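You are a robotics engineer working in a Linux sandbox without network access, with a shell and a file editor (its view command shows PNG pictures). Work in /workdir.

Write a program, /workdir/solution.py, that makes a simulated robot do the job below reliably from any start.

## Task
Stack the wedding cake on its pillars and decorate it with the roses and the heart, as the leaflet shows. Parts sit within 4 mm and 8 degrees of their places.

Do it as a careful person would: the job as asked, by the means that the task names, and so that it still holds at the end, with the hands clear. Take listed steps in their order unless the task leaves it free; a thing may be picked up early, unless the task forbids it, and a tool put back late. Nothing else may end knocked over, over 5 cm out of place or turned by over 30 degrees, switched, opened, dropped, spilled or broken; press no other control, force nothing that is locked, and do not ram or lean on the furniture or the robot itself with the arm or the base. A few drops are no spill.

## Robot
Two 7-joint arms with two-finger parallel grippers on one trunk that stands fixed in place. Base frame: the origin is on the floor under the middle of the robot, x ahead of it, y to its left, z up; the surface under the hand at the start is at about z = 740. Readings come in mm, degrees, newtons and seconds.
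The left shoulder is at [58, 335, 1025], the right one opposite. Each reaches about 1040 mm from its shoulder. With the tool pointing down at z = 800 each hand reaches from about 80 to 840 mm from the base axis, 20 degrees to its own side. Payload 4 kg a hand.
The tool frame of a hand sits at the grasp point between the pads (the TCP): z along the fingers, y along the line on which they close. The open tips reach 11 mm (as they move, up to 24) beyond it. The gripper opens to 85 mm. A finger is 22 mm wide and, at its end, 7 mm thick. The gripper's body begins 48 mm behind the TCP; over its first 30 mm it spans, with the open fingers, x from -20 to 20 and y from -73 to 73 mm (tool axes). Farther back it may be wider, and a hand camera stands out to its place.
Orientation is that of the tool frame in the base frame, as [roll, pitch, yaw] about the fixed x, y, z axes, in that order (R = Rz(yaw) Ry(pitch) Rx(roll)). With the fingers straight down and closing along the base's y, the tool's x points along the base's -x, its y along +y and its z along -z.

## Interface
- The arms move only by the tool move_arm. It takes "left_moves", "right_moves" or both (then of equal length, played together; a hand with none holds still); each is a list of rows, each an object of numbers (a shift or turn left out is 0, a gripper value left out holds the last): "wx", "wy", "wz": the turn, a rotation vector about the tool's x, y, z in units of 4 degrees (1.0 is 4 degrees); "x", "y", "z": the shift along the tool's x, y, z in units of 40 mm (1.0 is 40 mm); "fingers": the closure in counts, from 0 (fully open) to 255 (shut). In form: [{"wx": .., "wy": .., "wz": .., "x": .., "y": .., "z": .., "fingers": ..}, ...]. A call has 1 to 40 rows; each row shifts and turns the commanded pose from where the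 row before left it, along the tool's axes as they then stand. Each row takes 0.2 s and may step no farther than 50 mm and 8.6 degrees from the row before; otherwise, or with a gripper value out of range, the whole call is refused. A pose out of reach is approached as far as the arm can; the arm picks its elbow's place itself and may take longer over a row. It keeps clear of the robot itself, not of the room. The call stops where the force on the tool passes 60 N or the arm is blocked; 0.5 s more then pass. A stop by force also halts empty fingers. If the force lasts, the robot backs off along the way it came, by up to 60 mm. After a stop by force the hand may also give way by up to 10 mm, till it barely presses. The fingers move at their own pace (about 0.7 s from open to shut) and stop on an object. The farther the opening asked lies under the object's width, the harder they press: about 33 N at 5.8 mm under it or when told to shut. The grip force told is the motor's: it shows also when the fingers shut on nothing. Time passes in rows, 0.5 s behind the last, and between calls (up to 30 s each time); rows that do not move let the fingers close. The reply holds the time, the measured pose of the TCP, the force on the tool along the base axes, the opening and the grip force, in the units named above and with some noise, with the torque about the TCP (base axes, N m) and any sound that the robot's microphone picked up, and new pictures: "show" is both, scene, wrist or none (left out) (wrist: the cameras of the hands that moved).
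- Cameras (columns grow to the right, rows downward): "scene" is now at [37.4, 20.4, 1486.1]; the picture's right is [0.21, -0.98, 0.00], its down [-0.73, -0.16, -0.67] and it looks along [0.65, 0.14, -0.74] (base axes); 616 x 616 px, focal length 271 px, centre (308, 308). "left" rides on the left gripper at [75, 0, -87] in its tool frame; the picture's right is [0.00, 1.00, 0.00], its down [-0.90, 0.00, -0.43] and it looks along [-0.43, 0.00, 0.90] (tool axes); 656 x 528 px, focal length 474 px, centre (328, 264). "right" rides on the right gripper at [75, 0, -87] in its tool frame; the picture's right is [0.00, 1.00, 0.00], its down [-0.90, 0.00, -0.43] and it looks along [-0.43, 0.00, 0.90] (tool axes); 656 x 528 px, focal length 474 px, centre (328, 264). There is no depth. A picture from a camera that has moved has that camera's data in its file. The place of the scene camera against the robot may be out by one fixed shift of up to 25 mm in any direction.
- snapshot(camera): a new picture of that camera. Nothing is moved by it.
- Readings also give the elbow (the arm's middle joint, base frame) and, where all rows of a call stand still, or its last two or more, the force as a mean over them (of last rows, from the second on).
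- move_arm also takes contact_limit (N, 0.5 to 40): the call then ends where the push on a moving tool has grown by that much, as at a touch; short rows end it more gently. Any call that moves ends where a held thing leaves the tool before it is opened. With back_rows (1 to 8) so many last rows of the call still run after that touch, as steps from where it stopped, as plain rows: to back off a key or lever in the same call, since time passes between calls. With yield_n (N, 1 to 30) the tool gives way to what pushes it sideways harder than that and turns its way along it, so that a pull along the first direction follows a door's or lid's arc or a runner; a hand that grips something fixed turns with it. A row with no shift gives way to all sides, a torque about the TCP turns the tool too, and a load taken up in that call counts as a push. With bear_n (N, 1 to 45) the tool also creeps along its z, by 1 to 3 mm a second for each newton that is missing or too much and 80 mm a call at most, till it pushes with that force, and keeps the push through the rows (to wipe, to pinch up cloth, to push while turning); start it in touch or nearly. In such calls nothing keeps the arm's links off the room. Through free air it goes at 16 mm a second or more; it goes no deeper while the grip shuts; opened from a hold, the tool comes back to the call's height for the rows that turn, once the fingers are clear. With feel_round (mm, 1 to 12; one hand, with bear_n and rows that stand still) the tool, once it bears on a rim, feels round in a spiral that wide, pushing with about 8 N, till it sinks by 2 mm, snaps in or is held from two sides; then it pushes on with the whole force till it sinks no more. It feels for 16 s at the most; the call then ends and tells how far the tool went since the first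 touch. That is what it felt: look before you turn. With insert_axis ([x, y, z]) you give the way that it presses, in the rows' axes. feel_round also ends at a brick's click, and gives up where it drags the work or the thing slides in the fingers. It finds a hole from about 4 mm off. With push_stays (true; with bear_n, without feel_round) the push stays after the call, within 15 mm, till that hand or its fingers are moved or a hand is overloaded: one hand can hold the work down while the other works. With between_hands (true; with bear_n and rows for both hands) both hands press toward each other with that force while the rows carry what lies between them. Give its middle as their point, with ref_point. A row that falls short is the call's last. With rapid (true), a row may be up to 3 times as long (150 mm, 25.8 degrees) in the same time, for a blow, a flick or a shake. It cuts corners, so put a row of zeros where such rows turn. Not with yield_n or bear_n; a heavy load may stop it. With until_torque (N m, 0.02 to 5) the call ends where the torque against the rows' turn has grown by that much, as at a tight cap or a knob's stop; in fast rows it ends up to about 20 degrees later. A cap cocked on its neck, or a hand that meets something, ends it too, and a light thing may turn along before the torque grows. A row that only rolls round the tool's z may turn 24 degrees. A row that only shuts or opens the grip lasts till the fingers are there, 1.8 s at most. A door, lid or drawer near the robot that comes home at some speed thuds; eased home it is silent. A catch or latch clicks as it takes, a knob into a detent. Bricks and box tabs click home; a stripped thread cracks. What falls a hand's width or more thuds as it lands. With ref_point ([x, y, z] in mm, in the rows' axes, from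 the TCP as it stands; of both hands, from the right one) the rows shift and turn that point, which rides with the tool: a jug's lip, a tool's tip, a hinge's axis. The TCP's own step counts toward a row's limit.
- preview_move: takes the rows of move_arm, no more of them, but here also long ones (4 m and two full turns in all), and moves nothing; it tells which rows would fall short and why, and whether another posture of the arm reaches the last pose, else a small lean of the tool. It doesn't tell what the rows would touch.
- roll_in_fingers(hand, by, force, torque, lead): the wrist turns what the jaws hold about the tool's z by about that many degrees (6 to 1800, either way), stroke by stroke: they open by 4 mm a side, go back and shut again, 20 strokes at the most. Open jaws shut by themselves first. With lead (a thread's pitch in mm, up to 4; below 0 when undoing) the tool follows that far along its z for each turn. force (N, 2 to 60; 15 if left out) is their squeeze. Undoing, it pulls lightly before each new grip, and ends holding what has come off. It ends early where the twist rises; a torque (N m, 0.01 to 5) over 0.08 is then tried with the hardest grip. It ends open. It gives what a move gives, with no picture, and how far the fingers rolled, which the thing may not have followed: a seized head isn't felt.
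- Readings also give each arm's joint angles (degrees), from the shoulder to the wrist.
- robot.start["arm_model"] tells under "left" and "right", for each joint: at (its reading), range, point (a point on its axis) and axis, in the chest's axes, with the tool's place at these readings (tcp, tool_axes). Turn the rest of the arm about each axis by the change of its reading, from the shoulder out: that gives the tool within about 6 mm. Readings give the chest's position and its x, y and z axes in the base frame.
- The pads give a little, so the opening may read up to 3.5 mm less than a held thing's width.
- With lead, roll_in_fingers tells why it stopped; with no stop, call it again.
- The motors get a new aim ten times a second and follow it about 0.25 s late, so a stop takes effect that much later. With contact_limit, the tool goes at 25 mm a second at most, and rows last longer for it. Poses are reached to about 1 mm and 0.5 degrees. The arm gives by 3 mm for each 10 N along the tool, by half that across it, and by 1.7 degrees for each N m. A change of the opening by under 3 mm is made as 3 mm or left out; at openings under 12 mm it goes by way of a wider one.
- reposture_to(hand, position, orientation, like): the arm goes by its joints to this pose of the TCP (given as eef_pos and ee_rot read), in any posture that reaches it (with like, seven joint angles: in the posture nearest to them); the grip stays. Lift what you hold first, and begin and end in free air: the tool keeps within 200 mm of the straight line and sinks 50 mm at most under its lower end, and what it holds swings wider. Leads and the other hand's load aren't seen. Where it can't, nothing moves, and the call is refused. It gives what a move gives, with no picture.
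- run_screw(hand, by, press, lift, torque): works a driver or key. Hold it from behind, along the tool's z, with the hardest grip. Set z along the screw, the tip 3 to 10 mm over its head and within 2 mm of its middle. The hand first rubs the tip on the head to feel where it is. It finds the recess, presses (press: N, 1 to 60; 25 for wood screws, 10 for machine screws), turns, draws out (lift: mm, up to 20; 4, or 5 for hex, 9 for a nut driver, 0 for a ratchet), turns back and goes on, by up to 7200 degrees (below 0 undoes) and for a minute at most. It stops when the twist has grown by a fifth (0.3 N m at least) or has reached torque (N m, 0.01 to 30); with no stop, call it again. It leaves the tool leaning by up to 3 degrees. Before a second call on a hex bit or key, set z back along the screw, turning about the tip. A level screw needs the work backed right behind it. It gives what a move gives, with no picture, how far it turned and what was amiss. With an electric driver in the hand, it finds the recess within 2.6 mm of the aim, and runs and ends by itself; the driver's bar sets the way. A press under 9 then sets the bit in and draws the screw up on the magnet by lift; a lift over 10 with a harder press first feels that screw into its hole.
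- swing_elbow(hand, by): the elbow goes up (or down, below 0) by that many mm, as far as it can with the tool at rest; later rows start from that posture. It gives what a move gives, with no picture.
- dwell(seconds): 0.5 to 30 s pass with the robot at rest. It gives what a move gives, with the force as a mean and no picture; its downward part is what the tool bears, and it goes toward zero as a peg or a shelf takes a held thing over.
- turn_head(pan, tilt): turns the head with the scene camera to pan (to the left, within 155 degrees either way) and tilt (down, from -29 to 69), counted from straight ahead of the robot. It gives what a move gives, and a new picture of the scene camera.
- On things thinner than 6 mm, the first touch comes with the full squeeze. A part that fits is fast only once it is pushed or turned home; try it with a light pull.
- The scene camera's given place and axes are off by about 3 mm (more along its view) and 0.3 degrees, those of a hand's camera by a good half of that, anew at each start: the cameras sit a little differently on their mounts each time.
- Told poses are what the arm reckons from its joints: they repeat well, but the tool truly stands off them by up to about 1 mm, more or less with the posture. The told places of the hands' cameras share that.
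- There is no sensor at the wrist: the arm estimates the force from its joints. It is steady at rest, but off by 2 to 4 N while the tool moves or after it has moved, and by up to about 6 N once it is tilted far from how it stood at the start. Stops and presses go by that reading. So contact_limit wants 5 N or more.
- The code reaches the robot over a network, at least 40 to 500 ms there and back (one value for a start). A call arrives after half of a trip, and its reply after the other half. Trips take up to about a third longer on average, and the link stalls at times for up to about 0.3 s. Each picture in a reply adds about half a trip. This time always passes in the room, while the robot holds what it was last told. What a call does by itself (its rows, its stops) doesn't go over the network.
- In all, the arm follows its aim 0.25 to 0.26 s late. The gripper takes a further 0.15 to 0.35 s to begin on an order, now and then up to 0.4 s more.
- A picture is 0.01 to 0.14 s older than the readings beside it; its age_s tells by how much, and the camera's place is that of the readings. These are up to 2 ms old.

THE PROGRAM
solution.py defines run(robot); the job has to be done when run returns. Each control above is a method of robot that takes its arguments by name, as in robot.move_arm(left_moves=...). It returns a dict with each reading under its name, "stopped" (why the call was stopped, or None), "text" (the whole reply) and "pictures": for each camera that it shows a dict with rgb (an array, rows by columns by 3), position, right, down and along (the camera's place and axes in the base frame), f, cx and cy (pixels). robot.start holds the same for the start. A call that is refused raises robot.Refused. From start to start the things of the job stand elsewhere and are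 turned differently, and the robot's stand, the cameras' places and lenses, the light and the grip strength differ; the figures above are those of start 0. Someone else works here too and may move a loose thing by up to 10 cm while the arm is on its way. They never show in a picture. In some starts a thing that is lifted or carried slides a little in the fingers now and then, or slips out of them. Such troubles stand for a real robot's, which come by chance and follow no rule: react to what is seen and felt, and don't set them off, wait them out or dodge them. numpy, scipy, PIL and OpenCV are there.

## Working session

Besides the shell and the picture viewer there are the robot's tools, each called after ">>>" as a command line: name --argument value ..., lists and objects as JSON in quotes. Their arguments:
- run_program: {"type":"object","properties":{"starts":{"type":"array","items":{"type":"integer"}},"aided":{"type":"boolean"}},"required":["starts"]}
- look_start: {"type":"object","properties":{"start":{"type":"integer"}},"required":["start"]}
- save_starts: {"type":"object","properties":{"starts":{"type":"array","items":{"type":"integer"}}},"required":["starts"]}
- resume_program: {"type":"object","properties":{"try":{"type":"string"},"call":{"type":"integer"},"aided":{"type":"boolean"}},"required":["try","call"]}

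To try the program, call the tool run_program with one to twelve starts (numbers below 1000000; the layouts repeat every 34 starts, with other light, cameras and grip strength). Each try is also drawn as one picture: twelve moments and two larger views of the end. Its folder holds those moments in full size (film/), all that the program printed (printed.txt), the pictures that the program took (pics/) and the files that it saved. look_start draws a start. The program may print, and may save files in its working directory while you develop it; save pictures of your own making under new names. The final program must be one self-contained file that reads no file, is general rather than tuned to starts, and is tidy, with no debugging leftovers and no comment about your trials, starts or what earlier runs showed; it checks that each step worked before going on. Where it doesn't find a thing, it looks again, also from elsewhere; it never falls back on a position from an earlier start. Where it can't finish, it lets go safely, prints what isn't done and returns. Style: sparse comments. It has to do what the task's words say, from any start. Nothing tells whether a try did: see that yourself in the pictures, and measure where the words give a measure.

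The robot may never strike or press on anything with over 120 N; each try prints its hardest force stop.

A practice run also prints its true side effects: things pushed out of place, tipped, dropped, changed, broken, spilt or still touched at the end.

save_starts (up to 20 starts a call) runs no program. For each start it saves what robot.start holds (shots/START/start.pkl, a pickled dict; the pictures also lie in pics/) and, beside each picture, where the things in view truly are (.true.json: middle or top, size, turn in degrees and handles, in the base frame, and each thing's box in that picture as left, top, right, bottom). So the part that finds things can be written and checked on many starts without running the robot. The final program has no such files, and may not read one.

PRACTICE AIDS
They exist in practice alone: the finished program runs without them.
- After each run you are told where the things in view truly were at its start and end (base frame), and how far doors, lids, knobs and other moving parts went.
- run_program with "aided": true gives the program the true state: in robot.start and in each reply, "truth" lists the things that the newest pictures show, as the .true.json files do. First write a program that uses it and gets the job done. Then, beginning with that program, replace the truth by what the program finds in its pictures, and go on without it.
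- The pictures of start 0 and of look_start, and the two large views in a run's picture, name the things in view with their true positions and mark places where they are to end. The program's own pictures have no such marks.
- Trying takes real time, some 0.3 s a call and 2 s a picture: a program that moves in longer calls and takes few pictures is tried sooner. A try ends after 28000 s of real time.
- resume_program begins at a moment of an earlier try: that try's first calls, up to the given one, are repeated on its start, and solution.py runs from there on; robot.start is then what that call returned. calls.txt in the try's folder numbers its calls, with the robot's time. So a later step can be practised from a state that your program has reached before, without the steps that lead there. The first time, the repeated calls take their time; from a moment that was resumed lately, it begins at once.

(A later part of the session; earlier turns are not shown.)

```bash
cd /workdir/dev; cat src/d_job.py
```

```text
# The job

PARKED = {"left": Pose([400, 300, 1100], DOWN), "right": Pose([330, -450, 1100], DOWN)}
SEARCH = [np.array([x, y, TABLE + 50]) for x, y in
          ((600, -80), (620, 420), (620, 180), (720, 380), (460, 420), (460, 150), (460, -120), (720, 80), (640, 540))]
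PLATE = 71.3
LIFTER_SLOPE = 35


def viewpoint(target, heading, lean, distance):
    """The tool's pose from which the camera sees the target clear of the fingers."""
    R = leaning(heading, lean)
    return Pose(target - R @ (CAMERA_AT + CAMERA_AXES @ [0, -0.14, 0.99] * distance), R)


def lifters(centre, across, gap):
    """Both hands wide open, each with its lower finger as a ramp under the middle tier's plate."""
    slope = np.radians(LIFTER_SLOPE)
    level = 1 + 7.5 * np.cos(slope)
    radius = PLATE - (11 - level) / np.tan(slope) + gap
    poses = {}
    for hand, side in (("left", 1), ("right", -1)):
        R = turn("z", across - 90) @ turn("x", side * (LIFTER_SLOPE - 90)) @ DOWN
        edge = centre + side * radius * ahead(across) + level * UP
        poses[hand] = Pose(edge - R @ [0, side * OPEN / 2, fingertip(OPEN)], R @ turn("z", 90 + 90 * side))
    return poses


def pusher(centre, heading, gap=0):
    """The left hand upright behind the middle tier's plate, its fingers 56 apart."""
    return upright(centre, heading) @ Pose([76.6 + gap, 0, 3 + fingertip(56)], DOWN)


class Job:
    def __init__(self, robot):
        self.arms = Arms(robot)
        self.bottom, self.middle, self.small, self.rack = self.stands = make_stands()
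        self.mount = Pose(CAMERA_AT, CAMERA_AXES)
        self.cast = colour_cast(robot.start["pictures"]["left"])
        self.load = np.empty((0, 3))

    def steps(self):
        return [("finding the tiers and the rack", self.survey),
                ("the large rose", lambda: self.fill(self.bottom, LARGE_ROSE)),
                ("the small roses", lambda: self.fill(self.bottom, ROSE)),
                ("the long pillars", lambda: self.fill(self.bottom, LONG_PILLAR)),
                ("the middle tier", self.stack_middle),
                ("the short pillars", lambda: self.fill(self.middle, SHORT_PILLAR)),
                ("the small tier", self.stack_small),
                ("the heart", lambda: self.fill(self.small, HEART))]

    # Getting about

    def known(self, but=None):
        return [stand for stand in self.stands if stand.place and stand is not but]

    def columns(self, but=None, table=True):
        found = [column for stand in self.known(but) for column in stand.columns()]
        return np.array(found + [(0, 0, 5000, TABLE if table else 0)])

    def travel(self, goal, hand="left", opening=None, step=45, carried=None):
        widths = {round(self.arms.width(hand)), round(opening or self.arms.width(hand))}
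        points = np.vstack([*map(hand_points, widths), self.load])
        columns = self.columns(carried)
        free = (stops for stops in routes(self.arms.pose(hand), goal) if is_free(stops, points, columns, hand))
        for stops in islice(free, 5):
            if self.arms.can_follow(stops, hand):
                stopped = self.arms.play({hand: through(stops, step)}, opening)
                if stopped or self.arms.pose(hand).distance(goal) > 8:
                    raise Trouble(f"the {hand} hand did not get there ({stopped})")
                return
        raise Trouble(f"there is no free way for the {hand} hand")

    # Looking

    def look(self):
        return View(self.arms.picture(), self.mount, self.cast)

    def look_at(self, target, distance, lean=10, aside=5, opening=None):
        poses = [viewpoint(target, facing(target) + aside, lean + more, distance) for more in range(0, 50, 4)]
        self.travel(next((pose for pose in poses if spare_reach(pose) > 20), poses[-1]), opening=opening)
        return self.look()

    def update(self, stand, views, slack=0.5):
        """Corrects the stand's place from these views and returns the marks that they show."""
        others = [other for other in self.known(stand) if other.level == stand.level]
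        place, matches = identify(views, stand, stand.place, others)
        if matches:
            stand.place = refine(matches, place, stand.level, slack)
        return matches

    def locate(self, stand):
        """Looks closely at the stand, and searches the table if it is not where it was."""
        for spot in [None, *(SEARCH if stand.level == TABLE else [])]:
            if spot is not None:
                stand.place = None
                view = self.look_at(spot, 400)
                for missing in self.stands:
                    if missing.place is None:
                        self.update(missing, [view])
            for aside in (5, 30, 55) if stand.place else ():
                if len(self.update(stand, [self.look_at(stand.top(), 200 + stand.radius, 15, aside)])) >= 2:
                    return
        raise Trouble(f"the {stand.name} is not to be seen")

    def survey(self):
        self.travel(PARKED["right"], "right")
        first = View(self.arms.robot.start["pictures"]["left"], self.mount, self.cast)
        self.update(self.bottom, [first])
        self.locate(self.bottom)
        self.calibrate()
        for stand in (self.rack, self.middle, self.small):
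            self.locate(stand)

    def calibrate(self):
        """Finds how the hand camera sits on its mount, from the bottom tier seen from several sides."""
        for _ in range(3):
            matches = []
            for distance, lean, aside in ((220, 0, 10), (210, 35, 5), (230, 25, 70), (300, 10, 40)):
                matches += self.update(self.bottom, [self.look_at(self.bottom.top(), distance, lean, aside)])
            if len(matches) >= 20:
                mount, place, misfit = fit_mount(matches, self.bottom.place, TABLE)
                if misfit < 1.2:
                    self.mount, self.bottom.place = mount, place
                    return
        raise Trouble("the views of the bottom tier do not agree")

    # Roses, pillars and the heart

    def holds(self, stand, sites, tools):
        """Ways to hold a part at one of the sites, as (site, heading, tool on the part), roomiest first."""
        found = []
        for site in sites:
            kind, hole = site.kind, stand.hole(site)
            columns = np.vstack([self.columns(stand), *stand.columns(body=False, without=site)])
            asides = [stand.place.yaw - facing(hole)] if kind is HEART else range(3, 70, 6)
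            for aside, (rank, tool) in product(asides, enumerate(tools)):
                pose = upright(hole, facing(hole) + aside) @ tool
                room = clearance(pose.at(hand_points(kind.opening)), columns)
                reach = spare_reach(pose.moved((kind.height + 20) * UP))
                if room > 1.5 and reach > 0:
                    score = min(room, 10) + min(reach, 40) / 5 - abs(aside - 12) / 25 - 1.5 * rank
                    found.append((score, (site, facing(hole) + aside, tool)))
        if not found:
            raise Trouble(f"there is no room for the hand at the {stand.name}")
        return [hold for _, hold in sorted(found, key=lambda entry: -entry[0])]

    def take(self, kind):
        """Draws a part from the rack and returns the tool's pose on it."""
        rack, arms = self.rack, self.arms
        self.locate(rack)
        sites = [site for site in rack.sites if site.kind is kind and site.filled]
        site, heading, tool = self.holds(rack, sites, [kind.tool(grip) for grip in kind.grips])[0]
        pose = upright(rack.hole(site), heading) @ tool
        above = pose.moved((kind.height + 15) * UP)
        self.travel(above, opening=kind.opening)
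        self.update(rack, [self.look()])
        pose = upright(rack.hole(site), heading) @ tool
        if pose.distance(above.moved(-(kind.height + 15) * UP)) > 5:
            raise Trouble("the rack was moved")
        if arms.lower(pose.moved(4 * UP), 12, contact_limit=7) or arms.lower(pose, 4, contact_limit=7):
            arms.go(above, 12)
            raise Trouble(f"the hand met something on its way to the {kind.name}")
        arms.grip(kind.width - 6)
        if abs(arms.width() - kind.width) > 3 or arms.squeeze() < 5:
            arms.grip(kind.opening)
            arms.go(above, 12)
            raise Trouble(f"the fingers did not close on the {kind.name}")
        pose = arms.pose()
        arms.shift((kind.spike + 8) * UP, 8)
        site.filled = False
        self.load = tool.inverse().at(kind.points())
        self.travel(pose.moved((kind.spike + 70) * UP - 30 * ahead(heading)))
        self.update(rack, [self.look()])
        held = upright(rack.hole(site), heading).inverse() @ pose
        return Pose(held.p * [1, 0, 1], leaning(0, np.degrees(np.arcsin(held.R[0, 2]))))

    def insert(self, stand, site, tool):
        kind, arms = site.kind, self.arms
        for attempt in range(3):
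            _, heading, _ = self.holds(stand, [site], [tool])[0]
            seat = lambda: upright(stand.hole(site), heading) @ tool
            self.travel(seat().moved((kind.spike + 55) * UP - 90 * ahead(heading)))
            if not self.update(stand, [self.look()]):
                self.locate(stand)
                continue
            hover = (kind.spike + 9) * UP
            self.travel(seat().moved(hover))
            before = seat()
            if not self.update(stand, [self.look()]) or seat().distance(before) > 5:
                continue
            tip = tool.inverse().at([0, 0, -kind.spike])
            arms.lower(seat().moved((kind.spike + 2) * UP), 4, tip, contact_limit=6)
            arms.lower(seat().moved(UP), 4, tip, contact_limit=6)
            if arms.pose().p[2] - seat().p[2] < kind.spike - 8:
                break
            arms.go(seat().moved(hover), 8)
        else:
            raise Trouble(f"the {kind.name} does not go into its hole")
        arms.grip(kind.opening)
        self.load, site.filled = self.load[:0], True
        arms.go(seat().moved((kind.height + 15) * UP), 12)
        self.look()

    def fill(self, stand, kind):
        sites = [site for site in stand.sites if site.kind is kind]
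        for site in sorted(sites, key=lambda site: -np.linalg.norm((stand.hole(site) - SHOULDER["left"])[:2])):
            self.insert(stand, site, self.take(kind))

    # The tiers

    def seat_on(self, stand, pillar):
        return stand.place @ Pose([0, 0, stand.height + pillar.height - 8])

    def sits(self, tier, seat):
        """Looks at the tier from two sides and says whether it sits on its pillars."""
        views = [self.look_at(tier.top(), 200, lean, aside) for lean, aside in ((30, 50), (25, 5))]
        tier.level = seat.p[2]
        if len(self.update(tier, views, slack=6)) < 4:
            raise Trouble(f"the {tier.name} is not to be seen on its pillars")
        good = tier.place.distance(seat) < 3.2 and tier.place.tilt < 2.5 and abs(wrap(tier.place.yaw - seat.yaw)) < 6
        if good:
            tier.place = upright([*tier.place.p[:2], seat.p[2]], tier.place.yaw)
        return good

    def lifting_room(self, centre, across):
        """How well both hands fit at the middle tier if it stands there; below zero they do not."""
        columns, spare = self.columns(self.middle, table=False), []
        for gap in (0, 15):
            for hand, pose in lifters(centre, across, gap).items():
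                spare += [spare_reach(pose, hand) - 12, clearance(pose.at(hand_points(OPEN)), columns) - 10]
        return min(spare)

    def lifting_line(self, start, goal):
        """The best direction from the right hand to the left for carrying the tier between these places."""
        swing = wrap(goal.yaw - start.yaw)
        best = (-np.inf, None)
        for across in range(65, 116, 5):
            room = min(self.lifting_room(start.p, across), self.lifting_room(goal.p, across + swing))
            if room > 0 and 65 <= across + swing <= 115:
                best = max(best, (min(room, 25) - abs(across + swing / 2 - 88) / 3, across))
        return best[1]

    def push_middle(self):
        """Draws the middle tier toward the robot, to where there is room for both hands."""
        tier, arms = self.middle, self.arms
        centre, columns = tier.place.p, self.columns(tier, table=False)
        options = []
        for aside, length in product(range(3, 75, 6), range(30, 300, 15)):
            heading = facing(centre) + aside
            goal = centre - length * ahead(heading)
            if goal[0] < 370 or heading < facing(goal) + 2:
                continue
            start = pusher(centre, heading, 6)
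            way = np.linspace(centre, goal, 12)
            room = min(clearance(start.at(hand_points(56)), columns), clearance(way, columns) - PLATE,
                       spare_reach(start.moved(80 * UP)))
            ease = min(self.lifting_room(goal, across) for across in (75, 100)) if room > 3 else 0
            if ease > 0:
                options.append((min(room, 15) + min(ease, 20) / 2 - length / 20, heading, length))
        if not options:
            raise Trouble("there is no way to draw the middle tier into the open")
        _, heading, length = max(options)
        above = pusher(centre, heading, 6).moved(80 * UP)
        self.travel(above, opening=56)
        if not self.update(tier, [self.look()]) or np.linalg.norm(tier.place.p - centre) > 4:
            return
        centre = tier.place.p
        if not arms.lower(pusher(centre, heading, 6), 15, contact_limit=7):
            tier.place = tier.place.moved(-length * ahead(heading))
            arms.go(pusher(tier.place.p, heading), 6)
            arms.go(pusher(tier.place.p, heading, 8), 8)
        arms.shift(80 * UP)

    def carry_middle(self, goal, across):
        tier, arms = self.middle, self.arms
        start = tier.place
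        swing = wrap(goal.yaw - start.yaw)
        ready = lifters(start.p + 25 * UP, across, 30)
        self.travel(Pose(ready["left"].p + 90 * UP, leaning(100, 0)), opening=OPEN)
        for hand in ("left", "right"):
            self.travel(ready[hand], hand, OPEN)
        self.look()
        for hand, pose in lifters(start.p, across, 12).items():
            arms.go(pose.moved(4 * UP), 8, hand, contact_limit=7)
            arms.lower(pose, 3, (0, -OPEN / 2, 11), hand)
        top = max(start.p[2], goal.p[2]) + 20
        stages = [(start.p, across, 12), (start.p, across, -1), (start.p + 12 * UP, across, -1),
                  ([*start.p[:2], top], across, -1), ([*goal.p[:2], top], across + swing, -1),
                  (goal.p + 10 * UP, across + swing, -1), (goal.p - (3 if goal.p[2] > TABLE + 5 else 0) * UP, across + swing, -1),
                  (goal.p - (3 if goal.p[2] > TABLE + 5 else 0) * UP, across + swing, 14)]
        for (a, b), step in zip(zip(stages, stages[1:]), (2, 2, 12, 12, 4, 2, 3)):
            a, b = np.hstack(a), np.hstack(b)
            count = int(np.ceil(1.6 * max(np.linalg.norm(b - a) / step, 2)))
            shares = (1 - np.cos(np.linspace(0, np.pi, count + 1))) / 2
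            poses = [lifters(q[:3], *q[3:]) for q in a + shares[:, None] * (b - a)]
            if arms.play({hand: [pose[hand] for pose in poses] for hand in ready}):
                raise Trouble("the hands were stopped with the middle tier")
            if step in (2, 4):
                self.look()
        tier.place = goal
        self.travel(PARKED["right"], "right")
        self.travel(Pose([450, 420, max(1000, top + 150)], leaning(100, 0)))

    def stack_middle(self):
        tier = self.middle
        for attempt in range(6):
            if tier.level == TABLE:
                self.locate(self.bottom)
                self.locate(tier)
            seat = self.seat_on(self.bottom, LONG_PILLAR)
            turned = upright(tier.place.p, seat.yaw)
            if (across := self.lifting_line(tier.place, seat)) is not None:
                self.carry_middle(seat, across)
                if self.sits(tier, seat):
                    return
            elif abs(wrap(seat.yaw - tier.place.yaw)) > 8 and (across := self.lifting_line(tier.place, turned)) is not None:
                self.carry_middle(turned, across)
            else:
                self.push_middle()
        raise Trouble("the middle tier does not sit on its pillars")

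    def stack_small(self):
        tier, arms = self.small, self.arms
        tool = Pose([0, 0, 12.5] - leaning(0, 15) @ [0, 0, 7.8], leaning(0, 15))
        self.locate(self.middle)
        seat = self.seat_on(self.middle, SHORT_PILLAR)
        self.locate(tier)
        swing = wrap(seat.yaw - tier.place.yaw)
        heading = max(facing(tier.place.p), facing(seat.p) - swing) + 6
        hold = upright(tier.place.p, heading) @ tool
        self.travel(hold.moved(45 * UP - 70 * ahead(heading)), opening=OPEN)
        self.update(tier, [self.look()])
        hold = upright(tier.place.p, heading) @ tool
        arms.go(hold.moved(8 * UP - 45 * ahead(heading)), 15)
        arms.lower(hold.moved(-30 * ahead(heading)), 6)
        arms.lower(hold.moved(-4 * ahead(heading)), 6)
        arms.lower(hold, 4)
        for attempt in range(4):
            arms.grip(74.5)
            arms.wait(1.5)
            if arms.width() < 76.5:
                break
            arms.grip(OPEN)
        self.look()
        tool = tier.place.inverse() @ arms.pose()
        self.load = tool.inverse().at(np.vstack([ring(41, 0, 16), ring(41, 14, 16)]))
        arms.shift(20 * UP, 4)
        self.look()
        self.travel((seat @ tool).moved(30 * UP), step=15, carried=tier)
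        arms.lower((seat @ tool).moved(12 * UP), 5)
        self.look()
        arms.lower((seat @ tool).moved(0.5 * UP), 2)
        self.look()
        arms.grip(OPEN)
        self.load, tier.place = self.load[:0], seat
        arms.go(arms.pose().moved(-45 * ahead(heading + swing)), 8)
        if not self.sits(tier, seat):
            raise Trouble("the small tier does not sit on its pillars")

    def leave(self):
        self.travel(PARKED["left"], opening=OPEN)


def run(robot):
    job = Job(robot)
    steps = job.steps()
    for k, (name, step) in enumerate(steps):
        try:
            step()
        except (Trouble, robot.Refused) as trouble:
            print(f"Stopped: {trouble}. Not done: {', '.join(name for name, _ in steps[k:])}.")
            break
    job.leave()
```

```bash
cd /workdir/dev; cat src/z_dev.py; cat summ.py; cat rec.py; cat mock.py; cat t3.py
```

```text
# ---- development hooks ----
import pickle, time, traceback
np.set_printoptions(precision=1, suppress=True, linewidth=200)
_D = dict(n=0, pic=0, truth=[], log=[], last={}, job=None, tag='')
_LOG = open('dev.txt', 'w')
_NAME = {"bottom tier": "bottom cake tier", "middle tier": "middle cake tier", "small tier": "small cake tier"}


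def _say(*a):
    print('[c%d t%.0f]' % (_D['n'], _D.get('t', 0)), *a, flush=True, file=_LOG)


class _Proxy:
    def __init__(s, robot):
        s._r, s.start, s.Refused = robot, robot.start, robot.Refused

    def __getattr__(s, name):
        def call(**kw):
            r = getattr(s._r, name)(**kw)
            _D['n'] += 1
            _D['t'] = r.get('t', _D.get('t', 0))
            if r.get('truth'): _D['truth'] = r['truth']
            if r.get('pictures'):
                _D['pic'] += 1
            if name == 'preview_move' and 'short' in r['text']: _say('preview:', r['text'][:200])
            if r.get('stopped'): _say('STOP', r['stopped'][:110], 'F', r.get('left_force'), 'w', r.get('left_grip_width'))
            for k in r:
                if 'sound' in k.lower() or 'hear' in k.lower(): _say('SOUND', k, r[k])
            _D['log'].append(dict(n=_D['n'], pic=_D['pic'], name=name, tag=_D['tag'], kw={k: v for k, v in kw.items() if 'moves' not in k},
                                  reply={k: v for k, v in r.items() if k not in ('pictures', 'text')},
                                  cam={c: {a: b for a, b in p.items() if a != 'rgb'} for c, p in (r.get('pictures') or {}).items()},
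                                  mount=(_D['job'].mount.p, _D['job'].mount.R) if _D['job'] else None))
            return r
        return call


def _wrap(cls, name, after=None, before=None):
    f = getattr(cls, name)
    def g(self, *a, **k):
        if before: before(self, *a, **k)
        r = f(self, *a, **k)
        if after: after(self, r, *a, **k)
        return r
    setattr(cls, name, g)


def _after_update(job, m, stand, views, slack=0.5):
    err = ''
    for t in _D['truth']:
        if t['name'] == _NAME.get(stand.name) and stand.place is not None:
            err = 'err %s yaw %.1f' % (stand.place.p - [*t['centre'][:2], t['foot_top_z'][0]], wrap(stand.place.yaw - t['yaw'] - 90))
    if stand.name == 'rack' and stand.place is not None:
        e = [np.array(stand.hole(s)[:2]) - t['centre'][:2] for s in stand.sites if s.filled for t in _D['truth']
             if np.hypot(*(stand.hole(s)[:2] - t['centre'][:2])) < 12 and t['foot_top_z'][0] < 762]
        if e: err = 'err %s' % np.mean(e, 0)
    _say(' upd', stand.name, ''.join(x.mark.look[0] for x in m), None if stand.place is None else '%s %.1f' % (stand.place.p, stand.place.yaw), err, ('tilt %.1f' % stand.place.tilt) if slack > 2 and m else '')


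def _after_look(job, view):
    tool = view.tool
    for t in _D['truth']:
        c = tool.inverse().at(t['centre'])
        if np.linalg.norm(c) < (110 if 'middle' in t['name'] else 45) and ('carry' in _D['tag'] if 'middle' in t['name'] else len(job.load) or 'small' in _D['tag']) and 'bottom' not in t['name']:
            _say('   hand', t['name'], c, 'tilt', t['tilt'], 'yaw', t['yaw'], 'at', t['centre'], 'w', job.arms.width(), job.arms.squeeze())


def _tagger(name):
    def before(job, *a, **k):
        _D['tag'] = name + ' ' + ' '.join(getattr(x, 'name', '') or (('%d,%d' % (x.u, x.v)) if hasattr(x, 'u') else '') for x in a)
        _say('==', _D['tag'])
    return before


_wrap(Job, '__init__', lambda job, r, *a: _D.update(job=job))
_wrap(Job, 'update', _after_update)
_wrap(Job, 'look', _after_look)
for _n in ('take', 'insert', 'push_middle', 'carry_middle', 'stack_small', 'sits'):
    _wrap(Job, _n, before=_tagger(_n))
_wrap(Job, 'calibrate', lambda job, r: _say('mount', job.mount.p - CAMERA_AT, Pose([0, 0, 0], CAMERA_AXES).turn_to(job.mount) * 10))
_run = run


def run(robot):
    t0 = time.process_time()
    try:
        _run(_Proxy(robot))
    except Exception:
        traceback.print_exc()
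    print(_D['tag'])
    _say('cpu', time.process_time() - t0)
    pickle.dump(_D['log'], open('log.pkl', 'wb'))
import sys,re,glob,pickle,numpy as np
for d in sys.argv[1:]:
    print('#',d); tag=''; first=None; last={}
    for l in open(d+'/dev.txt'):
        l=l.rstrip(); c=l.split()[0][1:]
        if '==' in l:
            tag=l.split('==')[1].strip()
            if 'take' in tag or 'carry' in tag or 'stack_small' in tag: first=None
        elif ' upd ' in l:
            m=re.match(r'.*upd (\w+)( tier)? (\w*) +\[(.*?)\] (\S+)',l)
            if m:
                p=np.array(m[4].split(),float); n=m[1]
                if n in last and np.linalg.norm(p-last[n])>5 and p[2]<745 and 'push' not in tag: print('  MOVED',c,tag,n,last[n],p)
                last[n]=p
                e=re.search(r'err \[(.*?)\]',l)
                if e and np.abs(np.array(e[1].split(),float)).max()>2.6 and int(c[1:])>20: print('  ERR',tag,'|',l[:110])
                if 'tilt' in l: print('  ',l[:120])
        elif ' hand ' in l and 'STOP' not in l and 'preview' not in l:
            m=re.match(r'.*hand (.*?) \[(.*?)\] tilt (\d+)',l); p=np.array(m[2].split(),float)
            if first is None or first[0]!=m[1]: first=(m[1],p)
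            if 'tier' in m[1]:
                if int(m[3])>1 and (first[0],m[3])!=last.get('t'): print('  TILT',l[:110])
                last['t']=(first[0],m[3])
            elif np.linalg.norm(p-first[1])>1.9 or int(m[3])>2: print('  SLIDE',tag,first[1],'|',l[:110])
        else: print('  ',tag,'|',l[:150].replace('the force on the tool changed by as much as was asked; the commanded pose now li','touch'))
from vm import *
import pickle,glob,json,os
np.set_printoptions(precision=2,suppress=True,linewidth=170)
def pictures(run):
    L=pickle.load(open(run+'/log.pkl','rb')); fs=sorted(glob.glob(run+'/pics/*_left.png'),key=lambda f:int(os.path.basename(f).split('_')[0]))
    E=[e for e in L if 'left' in e['cam']]
    fs=fs[len(fs)-len(E):]; st=None; k=0; out=[]
    for e in L:
        if 'left_eef_pos' in e['reply']: st=e['reply']
        if 'left' in e['cam']:
            out.append(dict(n=e['n'],tag=e['tag'],cam=e['cam']['left'],file=fs[k],state=st,truth=e['reply'].get('truth'),mount=Pose(*e['mount']),extra=e.get('extra'))); k+=1
    return out
def pic(e): return dict(e['cam'],rgb=cv2.imread(e['file'])[:,:,::-1].copy())
def startpic(run):
    s=run.rstrip('/').split('start')[-1]; f=f'/workdir/shots/{s}/start.pkl'
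    return pickle.load(open(f,'rb'))['pictures']['left'] if os.path.exists(f) else pickle.load(open(run+'/start.pkl','rb'))
def sheet(I,cols,name='/tmp/m.png'):
    I=list(I)
    while len(I)%cols: I.append(I[0]*0)
    cv2.imwrite(name,np.vstack([np.hstack(I[i:i+cols]) for i in range(0,len(I),cols)]))
import sys,json,glob,pickle,time
sys.path.insert(0,'/workdir/dev')
import numpy as np
import ik as IK
import vm
from vm import *
np.set_printoptions(precision=0,suppress=True,linewidth=200)
def layout(s):
    T={}
    for f in glob.glob(f'/workdir/shots/{s}/pics/*.true.json'):
        for t in json.load(open(f))['things']: T[t['name']]=t
    P=lambda n: upright([*T[n]['centre'][:2],740],T[n]['yaw']+90)
    r=P('large sugar rose')@Pose([26,-50,0])
    return {'bottom tier':P('bottom cake tier'),'middle tier':P('middle cake tier'),'small tier':P('small cake tier'),'rack':r}
class Refused(Exception): pass
class Mock:
    Refused=Refused
    def __init__(s,start,useik):
        s.start=pickle.load(open(f'/workdir/shots/{start}/start.pkl','rb')); s.st={k:v for k,v in s.start.items() if k!='pictures'}
        s.P={h:Pose(s.st[h+'_eef_pos'],turn('xyz',s.st[h+'_ee_rot'])) for h in('left','right')}
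        s.q={h:np.array(s.st[h+'_joint angles']) for h in s.P}; s.n=0; s.rows=0; s.useik=useik; s.tag=''; s.worst={}
    def rep(s):
        s.n+=1
        for h,p in s.P.items():
            s.st[h+'_eef_pos']=p.p; s.st[h+'_ee_rot']=Rotation.from_matrix(p.R).as_euler('xyz',degrees=True)
        return dict(s.st,stopped=None)
    def move_arm(s,**kw):
        for h in s.P:
            for r in kw.get(h+'_moves',[]):
                s.rows+=1
                d=np.array([r.get(k,0) for k in'xyz'])*40; w=np.array([r.get('w'+k,0) for k in 'xyz'])*4
                assert np.linalg.norm(d)<=50 and np.linalg.norm(w)<=8.6,(d,w)
                s.P[h]=s.P[h]@Pose(d,Rotation.from_rotvec(w,degrees=True).as_matrix())
                if 'fingers' in r:
                    w=OPEN-r['fingers']/255*OPEN; s.st[h+'_grip_width']=w+(6 if len(r)==1 and min(abs(k.width-6-w) for k in (ROSE,LARGE_ROSE,HEART,LONG_PILLAR,SHORT_PILLAR))<0.3 else 0); s.st[h+'_gripper_force']=20
            if s.useik and kw.get(h+'_moves'):
                s.q[h],e,m,_=IK.ik(h,s.P[h].p,s.P[h].R,s.q[h],40)
                if e>2 or m<1: s.worst[s.tag,h]=min(s.worst.get((s.tag,h),99),round(m-e,1))
        return s.rep()
    def dwell(s,**k): return s.rep()
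    def preview_move(s,**k): s.n+=1; return {}
class J(Job):
    def look(s): s.pics+=1; return None
    def update(s,stand,views,slack=.5):
        if stand.place is None: stand.place=s.L[stand.name]
        return [1]*6
    def calibrate(s):
        for distance, lean, aside in ((220, -10, 10), (210, 35, 5), (230, 25, 70), (300, 5, 45)): s.look_at(s.bottom.top(), distance, lean, aside)
    def push_middle(s):
        a=s.middle.place.p; super().push_middle(); s.notes.append(f'push {a[:2]}->{s.middle.place.p[:2]}')
    def carry_middle(s,goal,across):
        s.notes.append(f'carry b{across} sw{wrap(goal.yaw-s.middle.place.yaw):.0f} z{goal.p[2]:.0f}'); super().carry_middle(goal,across)
    def holds(s,stand,sites,tools):
        r=super().holds(stand,sites,tools); site,h,tool=r[0]
        pose=upright(stand.hole(site),h)@tool
        room=clearance(pose.at(hand_points(site.kind.opening)),np.vstack([s.columns(stand),*stand.columns(body=False,without=site)]))
        if room<5: s.notes.append(f'{site.kind.name}@{stand.name[:4]} room {room:.1f}')
        return r
if __name__=='__main__':
  useik='ik' in sys.argv
  for st in [int(a) for a in sys.argv[1:] if a!='ik'] or range(20):
    t0=time.process_time(); m=Mock(st,useik); j=J(m); j.L=layout(st); j.pics=0; j.notes=[]
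    try:
        for name,step in j.steps(): m.tag=name; step()
        j.leave(); res='ok'
    except Trouble as e:
        import traceback; res=f'FAIL {name}: {e} '+' '.join(f'{f.name}:{f.lineno}' for f in traceback.extract_tb(e.__traceback__)[2:])
    print(st,res,'calls',m.n,'rows',m.rows,'pics',j.pics,'cpu %.0f'%(time.process_time()-t0),'|','; '.join(j.notes),m.worst or '',flush=True)
from vm import *
import pickle,glob
np.set_printoptions(precision=2,suppress=True,linewidth=170)
def edges(c):
    X,Z,X2=c; Y=42.65
    return [((-X,Y,-20),(-X,Y,2)),((-6,Y,Z),(7,Y,Z)),((X2,Y+1,Z),(X2,Y+6,Z))]
def measure(v,c,n_e,span):
    out=[]
    for sd in (1,-1):
        for k_e,(a,b) in enumerate(edges(c)[:n_e]):
            P=np.linspace(a,b,15)*[1,sd,1]
            u=v.project(v.tool.at(P)); d=u[-1]-u[0]; n=np.array([d[1],-d[0]])/np.linalg.norm(d)
            n*=np.sign(n@(u[7]-v.project(v.tool.at([5,sd*45,0]))))
            t=np.arange(-span,span+.01,0.25)
            prof=np.median(cv2.remap(np.exp(v.light),(u[:,None]+t[:,None]*n).astype(np.float32),None,cv2.INTER_LINEAR),0)
            g=np.gradient(prof).clip(1e-3); k=np.argmax(g/prof); w=g**2*(np.abs(t-t[k])<2.5)
            out.append((sd,k_e,u[7]+n*(t@w)/w.sum(),n))
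    return out
def solve(p,c,m=None):
    q=CAMERA_AT; v=View(p,Pose(q,CAMERA_AXES),colour_cast(p))
    for n_e,span in SCH:
        m=measure(v,c,n_e,span)
        def f(q):
            v.eye=v.tool@Pose(q,CAMERA_AXES)
            return [(v.project(v.tool.at(np.mean(edges(c)[k],0)*[1,sd,1]))-u)@n for sd,k,u,n in m]
        r=least_squares(f,q,loss='soft_l1',f_scale=.5); f(r.x); q=r.x
    return q-CAMERA_AT,r.fun
SS=[pickle.load(open(f'/workdir/shots/{s}/start.pkl','rb'))['pictures'] for s in range(20)]
M={}
for s in range(20):
    f=glob.glob(f'/workdir/runs/0[12][0-9]_start{s}/log.pkl')
    if f:
        mp,mR=pickle.load(open(sorted(f)[-1],'rb'))[-1]['mount']
        tip=np.array([0,0,15.]); M[s]=tip-CAMERA_AXES@mR.T@(tip-mp)-CAMERA_AT

for SCH,c in ((((2,28),(2,8)),(11,10.8,11)),(((2,28),(2,8),(3,6)),(11,10.8,10))):
    R=[solve(S['left'],c) for S in SS]
    D=np.array([M[s]-R[s][0] for s in M])
    for s in range(20): print(s,R[s][0],R[s][1],M[s]-R[s][0] if s in M else '')
    print('diff',D.mean(0),D.std(0))
```

```bash
cd /workdir; ls runs | tail -30; ls runs/020_start12 2>/dev/null || ls runs/020*; cat runs/020_start11/dev.txt | head -150; nproc
```

```text
002_start1
003_start0
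004_start0
005_start0
006_start0
007_start0
008_start0
009_start0
010_start0
011_start0
012_start0
013_start0
014_start0
015_start0
016_start0
017_start0
018_start0
019_start1
019_start2
019_start3
019_start4
020_start10
020_start11
020_start12
020_start5
020_start6
020_start7
020_start8
020_start9
calls.txt
dev.txt
film
film.png
log.pkl
pics
printed.txt
solution.py
[c2 t5]  upd bottom tier ddddddddd [602.3 185.7 740.3] 13.0 err [-0.7  0.7  0.3] yaw -0.0 
[c5 t7]  upd bottom tier gddddddddd [602.3 185.2 740.4] 13.0 err [-0.7  0.2  0.4] yaw -0.0 
[c8 t9]  upd bottom tier ddddddddd [602.3 185.  740.6] 12.9 err [-0.7 -0.   0.6] yaw -0.1 
[c11 t12]  upd bottom tier ddddddddd [601.7 184.7 740.2] 13.0 err [-1.3 -0.3  0.2] yaw -0.0 
[c14 t16]  upd bottom tier ddddddddd [601.5 183.7 740.5] 12.9 err [-1.5 -1.3  0.5] yaw -0.1 
[c17 t19]  upd bottom tier ddddddddd [601.7 184.9 740.4] 13.0 err [-1.3 -0.1  0.4] yaw -0.0 
[c17 t19] mount [-0.6  0.5  1.3] [ 0.1 -2.8  0.3]
[c20 t22]  upd middle tier  None  
[c20 t22]  upd small tier  None  
[c20 t22]  upd rack rrrrr [ 654.6 -107.2  740. ] -12.8 err [ 0.3 -1.2] 
[c23 t25]  upd rack rrrr [ 654.3 -107.1  740. ] -12.7 err [-0.1 -1.2] 
[c26 t27]  upd middle tier  None  
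[c26 t27]  upd small tier  None  
[c29 t31]  upd middle tier  None  
[c29 t31]  upd small tier  None  
[c32 t33]  upd middle tier  None  
[c32 t33]  upd small tier gd [736.6 418.4 740. ] 2.6 err [-0.4 -1.6  0. ] yaw 0.6 
[c35 t36]  upd middle tier  None  
[c38 t39]  upd middle tier dddd [541.1 443.3 739.9] -3.8 err [ 0.1 -0.7 -0.1] yaw 0.2 
[c41 t41]  upd middle tier ggdddd [541.2 443.1 739.9] -3.9 err [ 0.2 -0.9 -0.1] yaw 0.1 
[c44 t44]  upd small tier gd [737.4 418.7 740. ] 1.7 err [ 0.4 -1.3 -0. ] yaw -0.3 
[c44 t44] == take large rose
[c47 t48]  upd rack rrrr [ 654.4 -107.2  740. ] -12.7 err [ 0.1 -1.2] 
[c50 t50]  upd rack rrr [ 654.5 -106.7  740. ] -12.6 err [ 0.1 -0.7] 
[c57 t60]    hand large sugar rose [-0.1  1.1 29.6] tilt 1 yaw -102.0 at [613.0, -39.0, 876.0] w 33.4 27.0
[c57 t60]  upd rack drrr [ 654.  -107.3  740. ] -12.6 err [-0.4 -1.3] 
[c57 t60] == insert bottom tier 0,0 
[c60 t63]    hand large sugar rose [ 0.2  1.2 30.2] tilt 0 yaw -83.0 at [512.0, 195.0, 900.0] w 33.4 26.9
[c60 t63]  upd bottom tier ggdddd [602.6 184.1 739.8] 12.8 err [-0.4 -0.9 -0.2] yaw -0.2 
[c63 t66]    hand large sugar rose [-0.   0.7 29.4] tilt 0 yaw -83.0 at [603.0, 184.0, 855.0] w 33.4 26.3
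[c63 t66]  upd bottom tier ddddddd [602.8 184.2 739.8] 12.8 err [-0.2 -0.8 -0.2] yaw -0.2 
[c68 t74] == take rose
[c71 t76]  upd rack drrr [ 654.1 -107.   740. ] -12.5 err [-0.2 -1. ] 
[c74 t79]  upd rack drrr [ 654.3 -107.   740. ] -12.4 err [-0.1 -1. ] 
[c81 t89]    hand sugar rose [ 1.1  0.6 32.4] tilt 0 yaw -103.0 at [568.0, -1.0, 874.0] w 26.2 31.1
[c81 t89]  upd rack ddrrr [ 653.8 -107.5  740. ] -12.9 err [-0.6 -1.6] 
[c81 t89] == insert bottom tier 70,0 
[c84 t91]    hand sugar rose [ 0.1  0.3 32.3] tilt 1 yaw -76.0 at [581.0, 206.0, 899.0] w 26.2 31.1
[c84 t91]  upd bottom tier rddddddd [602.6 184.4 739.8] 12.8 err [-0.4 -0.6 -0.2] yaw -0.2 
[c87 t94]    hand sugar rose [ 0.1  1.2 32.8] tilt 1 yaw -76.0 at [671.0, 200.0, 852.0] w 26.2 30.8
[c87 t94]  upd bottom tier dddd [602.9 184.2 739.8] 12.8 err [-0.1 -0.8 -0.2] yaw -0.2 
[c92 t102] == take rose
[c95 t105]  upd rack ddrrr [ 654.2 -106.8  740. ] -12.6 err [-0.2 -0.9] 
[c98 t107]  upd rack drrr [ 653.6 -107.   740.1] -12.7 err [-0.7 -1.1] 
[c105 t118]    hand sugar rose [-0.3  0.6 32.4] tilt 0 yaw -103.0 at [559.0, -48.0, 874.0] w 26.2 34.6
[c105 t118]  upd rack dddrr [ 654. -107.  740.] -12.6 err [-0.3 -1.2] 
[c105 t118] == insert bottom tier 0,-70 
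[c108 t120]    hand sugar rose [-0.3  1.  31.9] tilt 0 yaw -81.0 at [531.0, 136.0, 899.0] w 26.2 35.1
[c108 t120]  upd bottom tier grrddddd [602.8 183.8 739.7] 12.7 err [-0.2 -1.2 -0.3] yaw -0.3 
[c111 t122]    hand sugar rose [ 0.2  0.9 32. ] tilt 0 yaw -81.0 at [618.0, 116.0, 853.0] w 26.2 34.9
[c111 t122]  upd bottom tier rrddd [602.7 184.1 740. ] 12.8 err [-0.3 -0.9 -0. ] yaw -0.2 
[c116 t130] == take rose
[c119 t133]  upd rack dddrr [ 653.8 -106.9  740. ] -12.7 err [-0.5 -1.1] 
[c122 t135]  upd rack dddrr [ 653.8 -107.3  739.8] -12.9 err [-0.6 -1.5] 
[c129 t146]    hand sugar rose [ 0.   0.9 32. ] tilt 0 yaw -103.0 at [549.0, -95.0, 875.0] w 27.0 34.2
[c129 t146]  upd rack ddddr [ 654.  -107.   739.9] -12.6 err [-0.3 -1.1] 
[c129 t146] == insert bottom tier 0,70 
[c132 t149]    hand sugar rose [-0.9  1.4 32.3] tilt 0 yaw -65.0 at [498.0, 253.0, 900.0] w 27.0 35.2
[c132 t149]  upd bottom tier ggrrddd [602.3 184.2 739.8] 12.7 err [-0.7 -0.8 -0.2] yaw -0.3 
[c135 t151]    hand sugar rose [-0.3  0.6 32.4] tilt 0 yaw -65.0 at [587.0, 253.0, 853.0] w 27.0 34.1
[c135 t151]  upd bottom tier grddd [602.8 184.1 739.8] 12.8 err [-0.2 -0.9 -0.2] yaw -0.2 
[c140 t159] == take rose
[c143 t162]  upd rack ddddr [ 654.  -106.9  739.9] -12.6 err [-0.2 -1. ] 
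[c146 t165]  upd rack ddr [ 654.  -106.9  739.9] -12.7 err [-0.3 -1. ] 
[c153 t175]    hand sugar rose [ 1.   0.8 32.2] tilt 0 yaw -103.0 at [537.0, -145.0, 875.0] w 27.0 34.8
[c153 t175]  upd rack dddd [ 653.8 -107.1  739.8] -12.7 err [-0.5 -1.3] 
[c153 t175] == insert bottom tier -70,0 
[c156 t178]    hand sugar rose [ 1.2  0.8 31.8] tilt 0 yaw -77.0 at [444.0, 185.0, 899.0] w 27.0 35.3
[c156 t178]  upd bottom tier ggrd [602.  183.6 739.9] 12.5 err [-1.  -1.4 -0.1] yaw -0.5 
[c159 t181]    hand sugar rose [ 1.3  0.9 31.6] tilt 0 yaw -77.0 at [534.0, 169.0, 854.0] w 27.0 34.7
[c159 t181]  upd bottom tier ggrdddd [602.6 183.8 739.8] 12.7 err [-0.4 -1.2 -0.2] yaw -0.3 
[c164 t189] == take long pillar
[c167 t191]  upd rack ddddd [ 654.1 -106.8  740. ] -12.6 err [-0.1 -1. ] 
[c170 t194]  upd rack  [ 654.1 -106.8  740. ] -12.6 err [-0.1 -1. ] 
[c177 t207]    hand long pillar [ 4.2  1.5 26.6] tilt 0 yaw -102.0 at [718.0, -40.0, 903.0] w 14.8 35.8
[c177 t207]  upd rack  [ 654.1 -106.8  740. ] -12.6 err [-0.1 -1. ] 
[c177 t207] == insert bottom tier 36,-36 
[c180 t210]    hand long pillar [ 4.6  1.2 26.7] tilt 0 yaw -96.0 at [557.0, 179.0, 928.0] w 14.8 35.3
[c180 t210]  upd bottom tier rrrrddd [602.4 184.  740. ] 12.8 err [-0.6 -1.   0. ] yaw -0.2 
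[c183 t212]    hand long pillar [ 4.1  0.8 26.6] tilt 0 yaw -96.0 at [646.0, 158.0, 883.0] w 14.8 35.7
[c183 t212]  upd bottom tier rrdd [602.4 184.1 740.1] 12.8 err [-0.6 -0.9  0.1] yaw -0.2 
[c188 t222] == take long pillar
[c191 t225]  upd rack ddddd [ 654.  -107.   739.9] -12.6 err [-0.2 -1.1] 
[c194 t227]  upd rack d [ 653.5 -107.3  740. ] -12.6 err [-0.7 -1.5] 
[c201 t240]    hand long pillar [ 3.9  1.5 26.8] tilt 0 yaw -102.0 at [707.0, -89.0, 904.0] w 14.8 35.9
[c201 t240]  upd rack d [ 653.7 -107.4  740. ] -12.6 err [-0.5 -1.6] 
[c201 t240] == insert bottom tier 36,36 
[c204 t243]    hand long pillar [ 2.6  1.1 28. ] tilt 0 yaw -57.0 at [551.0, 186.0, 927.0] w 14.8 35.9
[c204 t243]  upd bottom tier rrrrdd [602.1 183.6 740. ] 12.7 err [-0.9 -1.4 -0. ] yaw -0.3 
[c207 t245]    hand long pillar [ 3.1  1.3 28.2] tilt 0 yaw -56.0 at [630.0, 228.0, 882.0] w 14.8 35.1
[c207 t245]  upd bottom tier rrd [602.  184.1 740. ] 12.0 err [-1.  -0.9  0. ] yaw -1.0 
[c212 t255] == take long pillar
[c215 t258]  upd rack ddddd [ 654.  -107.1  739.9] -12.6 err [-0.2 -1.3] 
[c218 t261]  upd rack dd [ 653.3 -106.8  739.9] -12.9 err [-1.  -1.2] 
[c225 t274]    hand long pillar [ 3.1  1.  26.9] tilt 0 yaw -103.0 at [696.0, -140.0, 904.0] w 14.8 35.7
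[c225 t274]  upd rack dd [ 653.2 -107.1  740. ] -12.8 err [-1.  -1.3] 
[c225 t274] == insert bottom tier -36,-36 
[c228 t277]    hand long pillar [ 3.   1.8 27.8] tilt 0 yaw -87.0 at [485.0, 142.0, 927.0] w 14.8 36.2
[c228 t277]  upd bottom tier gggrrrrrd [602.4 183.3 739.8] 12.6 err [-0.6 -1.7 -0.2] yaw -0.4 
[c231 t279]    hand long pillar [ 3.   1.1 27.8] tilt 0 yaw -87.0 at [576.0, 141.0, 882.0] w 14.8 35.4
[c231 t279]  upd bottom tier rrrrdd [602.2 183.7 740. ] 12.6 err [-0.8 -1.3  0. ] yaw -0.4 
[c236 t289] == take long pillar
[c239 t292]  upd rack dddddd [ 654.1 -107.1  739.7] -12.7 err [-0.1 -1.3] 
[c242 t294]  upd rack dd [ 653.5 -106.9  739.9] -12.8 err [-0.8 -1.2] 
[c249 t307]    hand long pillar [ 2.9  1.2 26.9] tilt 0 yaw -102.0 at [686.0, -188.0, 904.0] w 14.8 36.1
[c249 t307]  upd rack ddd [ 653.9 -107.2  739.9] -12.5 err [-0.2 -1.3] 
[c249 t307] == insert bottom tier -36,36 
[c252 t312]    hand long pillar [ 3.4  1.5 26.4] tilt 1 yaw -95.0 at [470.0, 229.0, 930.0] w 14.8 36.4
[c252 t312]  upd bottom tier ggrr [602.6 184.4 739.9] 13.1 err [-0.4 -0.6 -0.1] yaw 0.1 
[c255 t314]    hand long pillar [ 3.2  0.8 26.3] tilt 0 yaw -95.0 at [559.0, 212.0, 883.0] w 14.8 35.0
[c255 t314]  upd bottom tier ggrrrd [602.7 184.  739.9] 12.6 err [-0.3 -1.  -0.1] yaw -0.4 
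[c263 t326]  upd bottom tier grrrr [602.6 184.3 740.1] 12.8 err [-0.4 -0.7  0.1] yaw -0.2 
[c266 t329]  upd middle tier ggdddd [541.1 442.9 739.9] -3.9 err [ 0.1 -1.1 -0.1] yaw 0.1 
[c266 t329] == push_middle 
[c269 t332]  upd middle tier dd [541.4 443.5 739.9] -3.8 err [ 0.4 -0.5 -0.1] yaw 0.2 
[c276 t350]  upd bottom tier grrrr [602.7 184.2 740.1] 12.8 err [-0.3 -0.8  0.1] yaw -0.2 
[c279 t353]  upd middle tier ggdddd [382.8 399.2 740. ] -1.6 err [-0.2 -0.8 -0. ] yaw -0.6 
[c279 t353] == carry_middle  
[c286 t367]    hand middle cake tier [-0.5 12.2 88.6] tilt 0 yaw -91.0 at [383.0, 400.0, 773.0] w 85.1 0.1
[c292 t379]    hand middle cake tier [-0.2 16.  48.6] tilt 0 yaw -91.0 at [383.0, 400.0, 773.0] w 85.1 0.0
[c294 t382]    hand middle cake tier [-1.1 15.5 49. ] tilt 2 yaw -91.0 at [382.0, 400.0, 784.0] w 85.1 0.1
[c299 t400]    hand middle cake tier [-1.5 15.  49.3] tilt 2 yaw -77.0 at [602.0, 185.0, 928.0] w 85.1 0.1
[c301 t404]    hand middle cake tier [ 0.3 18.9 46.4] tilt 0 yaw -77.0 at [603.0, 185.0, 920.0] w 85.1 0.0
[c306 t416] == sits middle tier 
[c312 t423]  upd middle tier ggddddggdddd [603.3 184.7 886.7] 13.4 err [ 0.3 -0.3 -0.3] yaw 0.4 tilt 0.0
[c312 t423] == take short pillar
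[c315 t426]  upd rack ddddddd [ 653.9 -107.2  739.7] -12.7 err [-0.3 -1.4] 
[c318 t428]  upd rack dd [ 653.5 -106.9  740. ] -12.6 err [-0.7 -1.1] 
[c325 t439]    hand short pillar [-2.1  0.9 22.7] tilt 0 yaw -103.0 at [668.0, -28.0, 891.0] w 11.8 30.1
[c325 t439]  upd rack ddddd [ 653.7 -107.   739.8] -12.7 err [-0.5 -1.1] 
[c325 t439] == insert middle tier 21,-21 
[c328 t442]    hand short pillar [-1.6  0.9 22.6] tilt 0 yaw -88.0 at [538.0, 181.0, 1046.0] w 11.8 30.0
[c328 t442]  upd middle tier ggddd [602.9 184.6 887. ] 13.3 err [-0.1 -0.4 -0. ] yaw 0.3 
[c331 t445]    hand short pillar [-2.3  0.7 22.8] tilt 0 yaw -88.0 at [629.0, 170.0, 1001.0] w 11.8 30.6
[c331 t445]  upd middle tier dddd [603.  184.5 887.1] 13.3 err [ 0.  -0.5  0.1] yaw 0.3 
[c336 t453] == take short pillar
[c339 t456]  upd rack ddddddddd [ 653.8 -107.1  739.7] -12.6 err [-0.3 -1.2] 
[c342 t459]  upd rack ddddd [ 653.1 -106.4  740.2] -13.1 err [-1.3 -0.6] 
[c349 t470]    hand short pillar [-2.2  1.3 22.5] tilt 0 yaw -103.0 at [658.0, -74.0, 890.0] w 11.8 25.7
[c349 t470]  upd rack ddddddd [ 653.7 -107.2  739.8] -12.8 err [-0.5 -1.2] 
[c349 t470] == insert middle tier 21,21 
[c352 t474]    hand short pillar [-1.9  0.9 22.7] tilt 0 yaw -82.0 at [529.0, 215.0, 1047.0] w 11.8 24.9
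[c352 t474]  upd middle tier ggdd [602.8 184.5 887.1] 13.5 err [-0.2 -0.5  0.1] yaw 0.5 
[c355 t476]    hand short pillar [-2.3  1.5 22.9] tilt 0 yaw -81.0 at [619.0, 212.0, 1000.0] w 11.8 25.1
[c355 t476]  upd middle tier ddd [603.2 184.4 887. ] 13.4 err [ 0.2 -0.6  0. ] yaw 0.4 
[c360 t484] == take short pillar
[c363 t488]  upd rack dddddddddd [ 653.9 -107.   739.7] -12.7 err [-0.2 -0.9] 
[c366 t490]  upd rack ddd [ 654.5 -106.8  739.3] -12.6 err [ 0.4 -0.8] 
[c373 t501]    hand short pillar [-1.9  1.5 21.8] tilt 0 yaw -103.0 at [636.0, -172.0, 891.0] w 11.8 24.7
[c373 t501]  upd rack ddd [ 653.7 -107.1  739.8] -12.7 err [-0.4 -1.2] 
2
```

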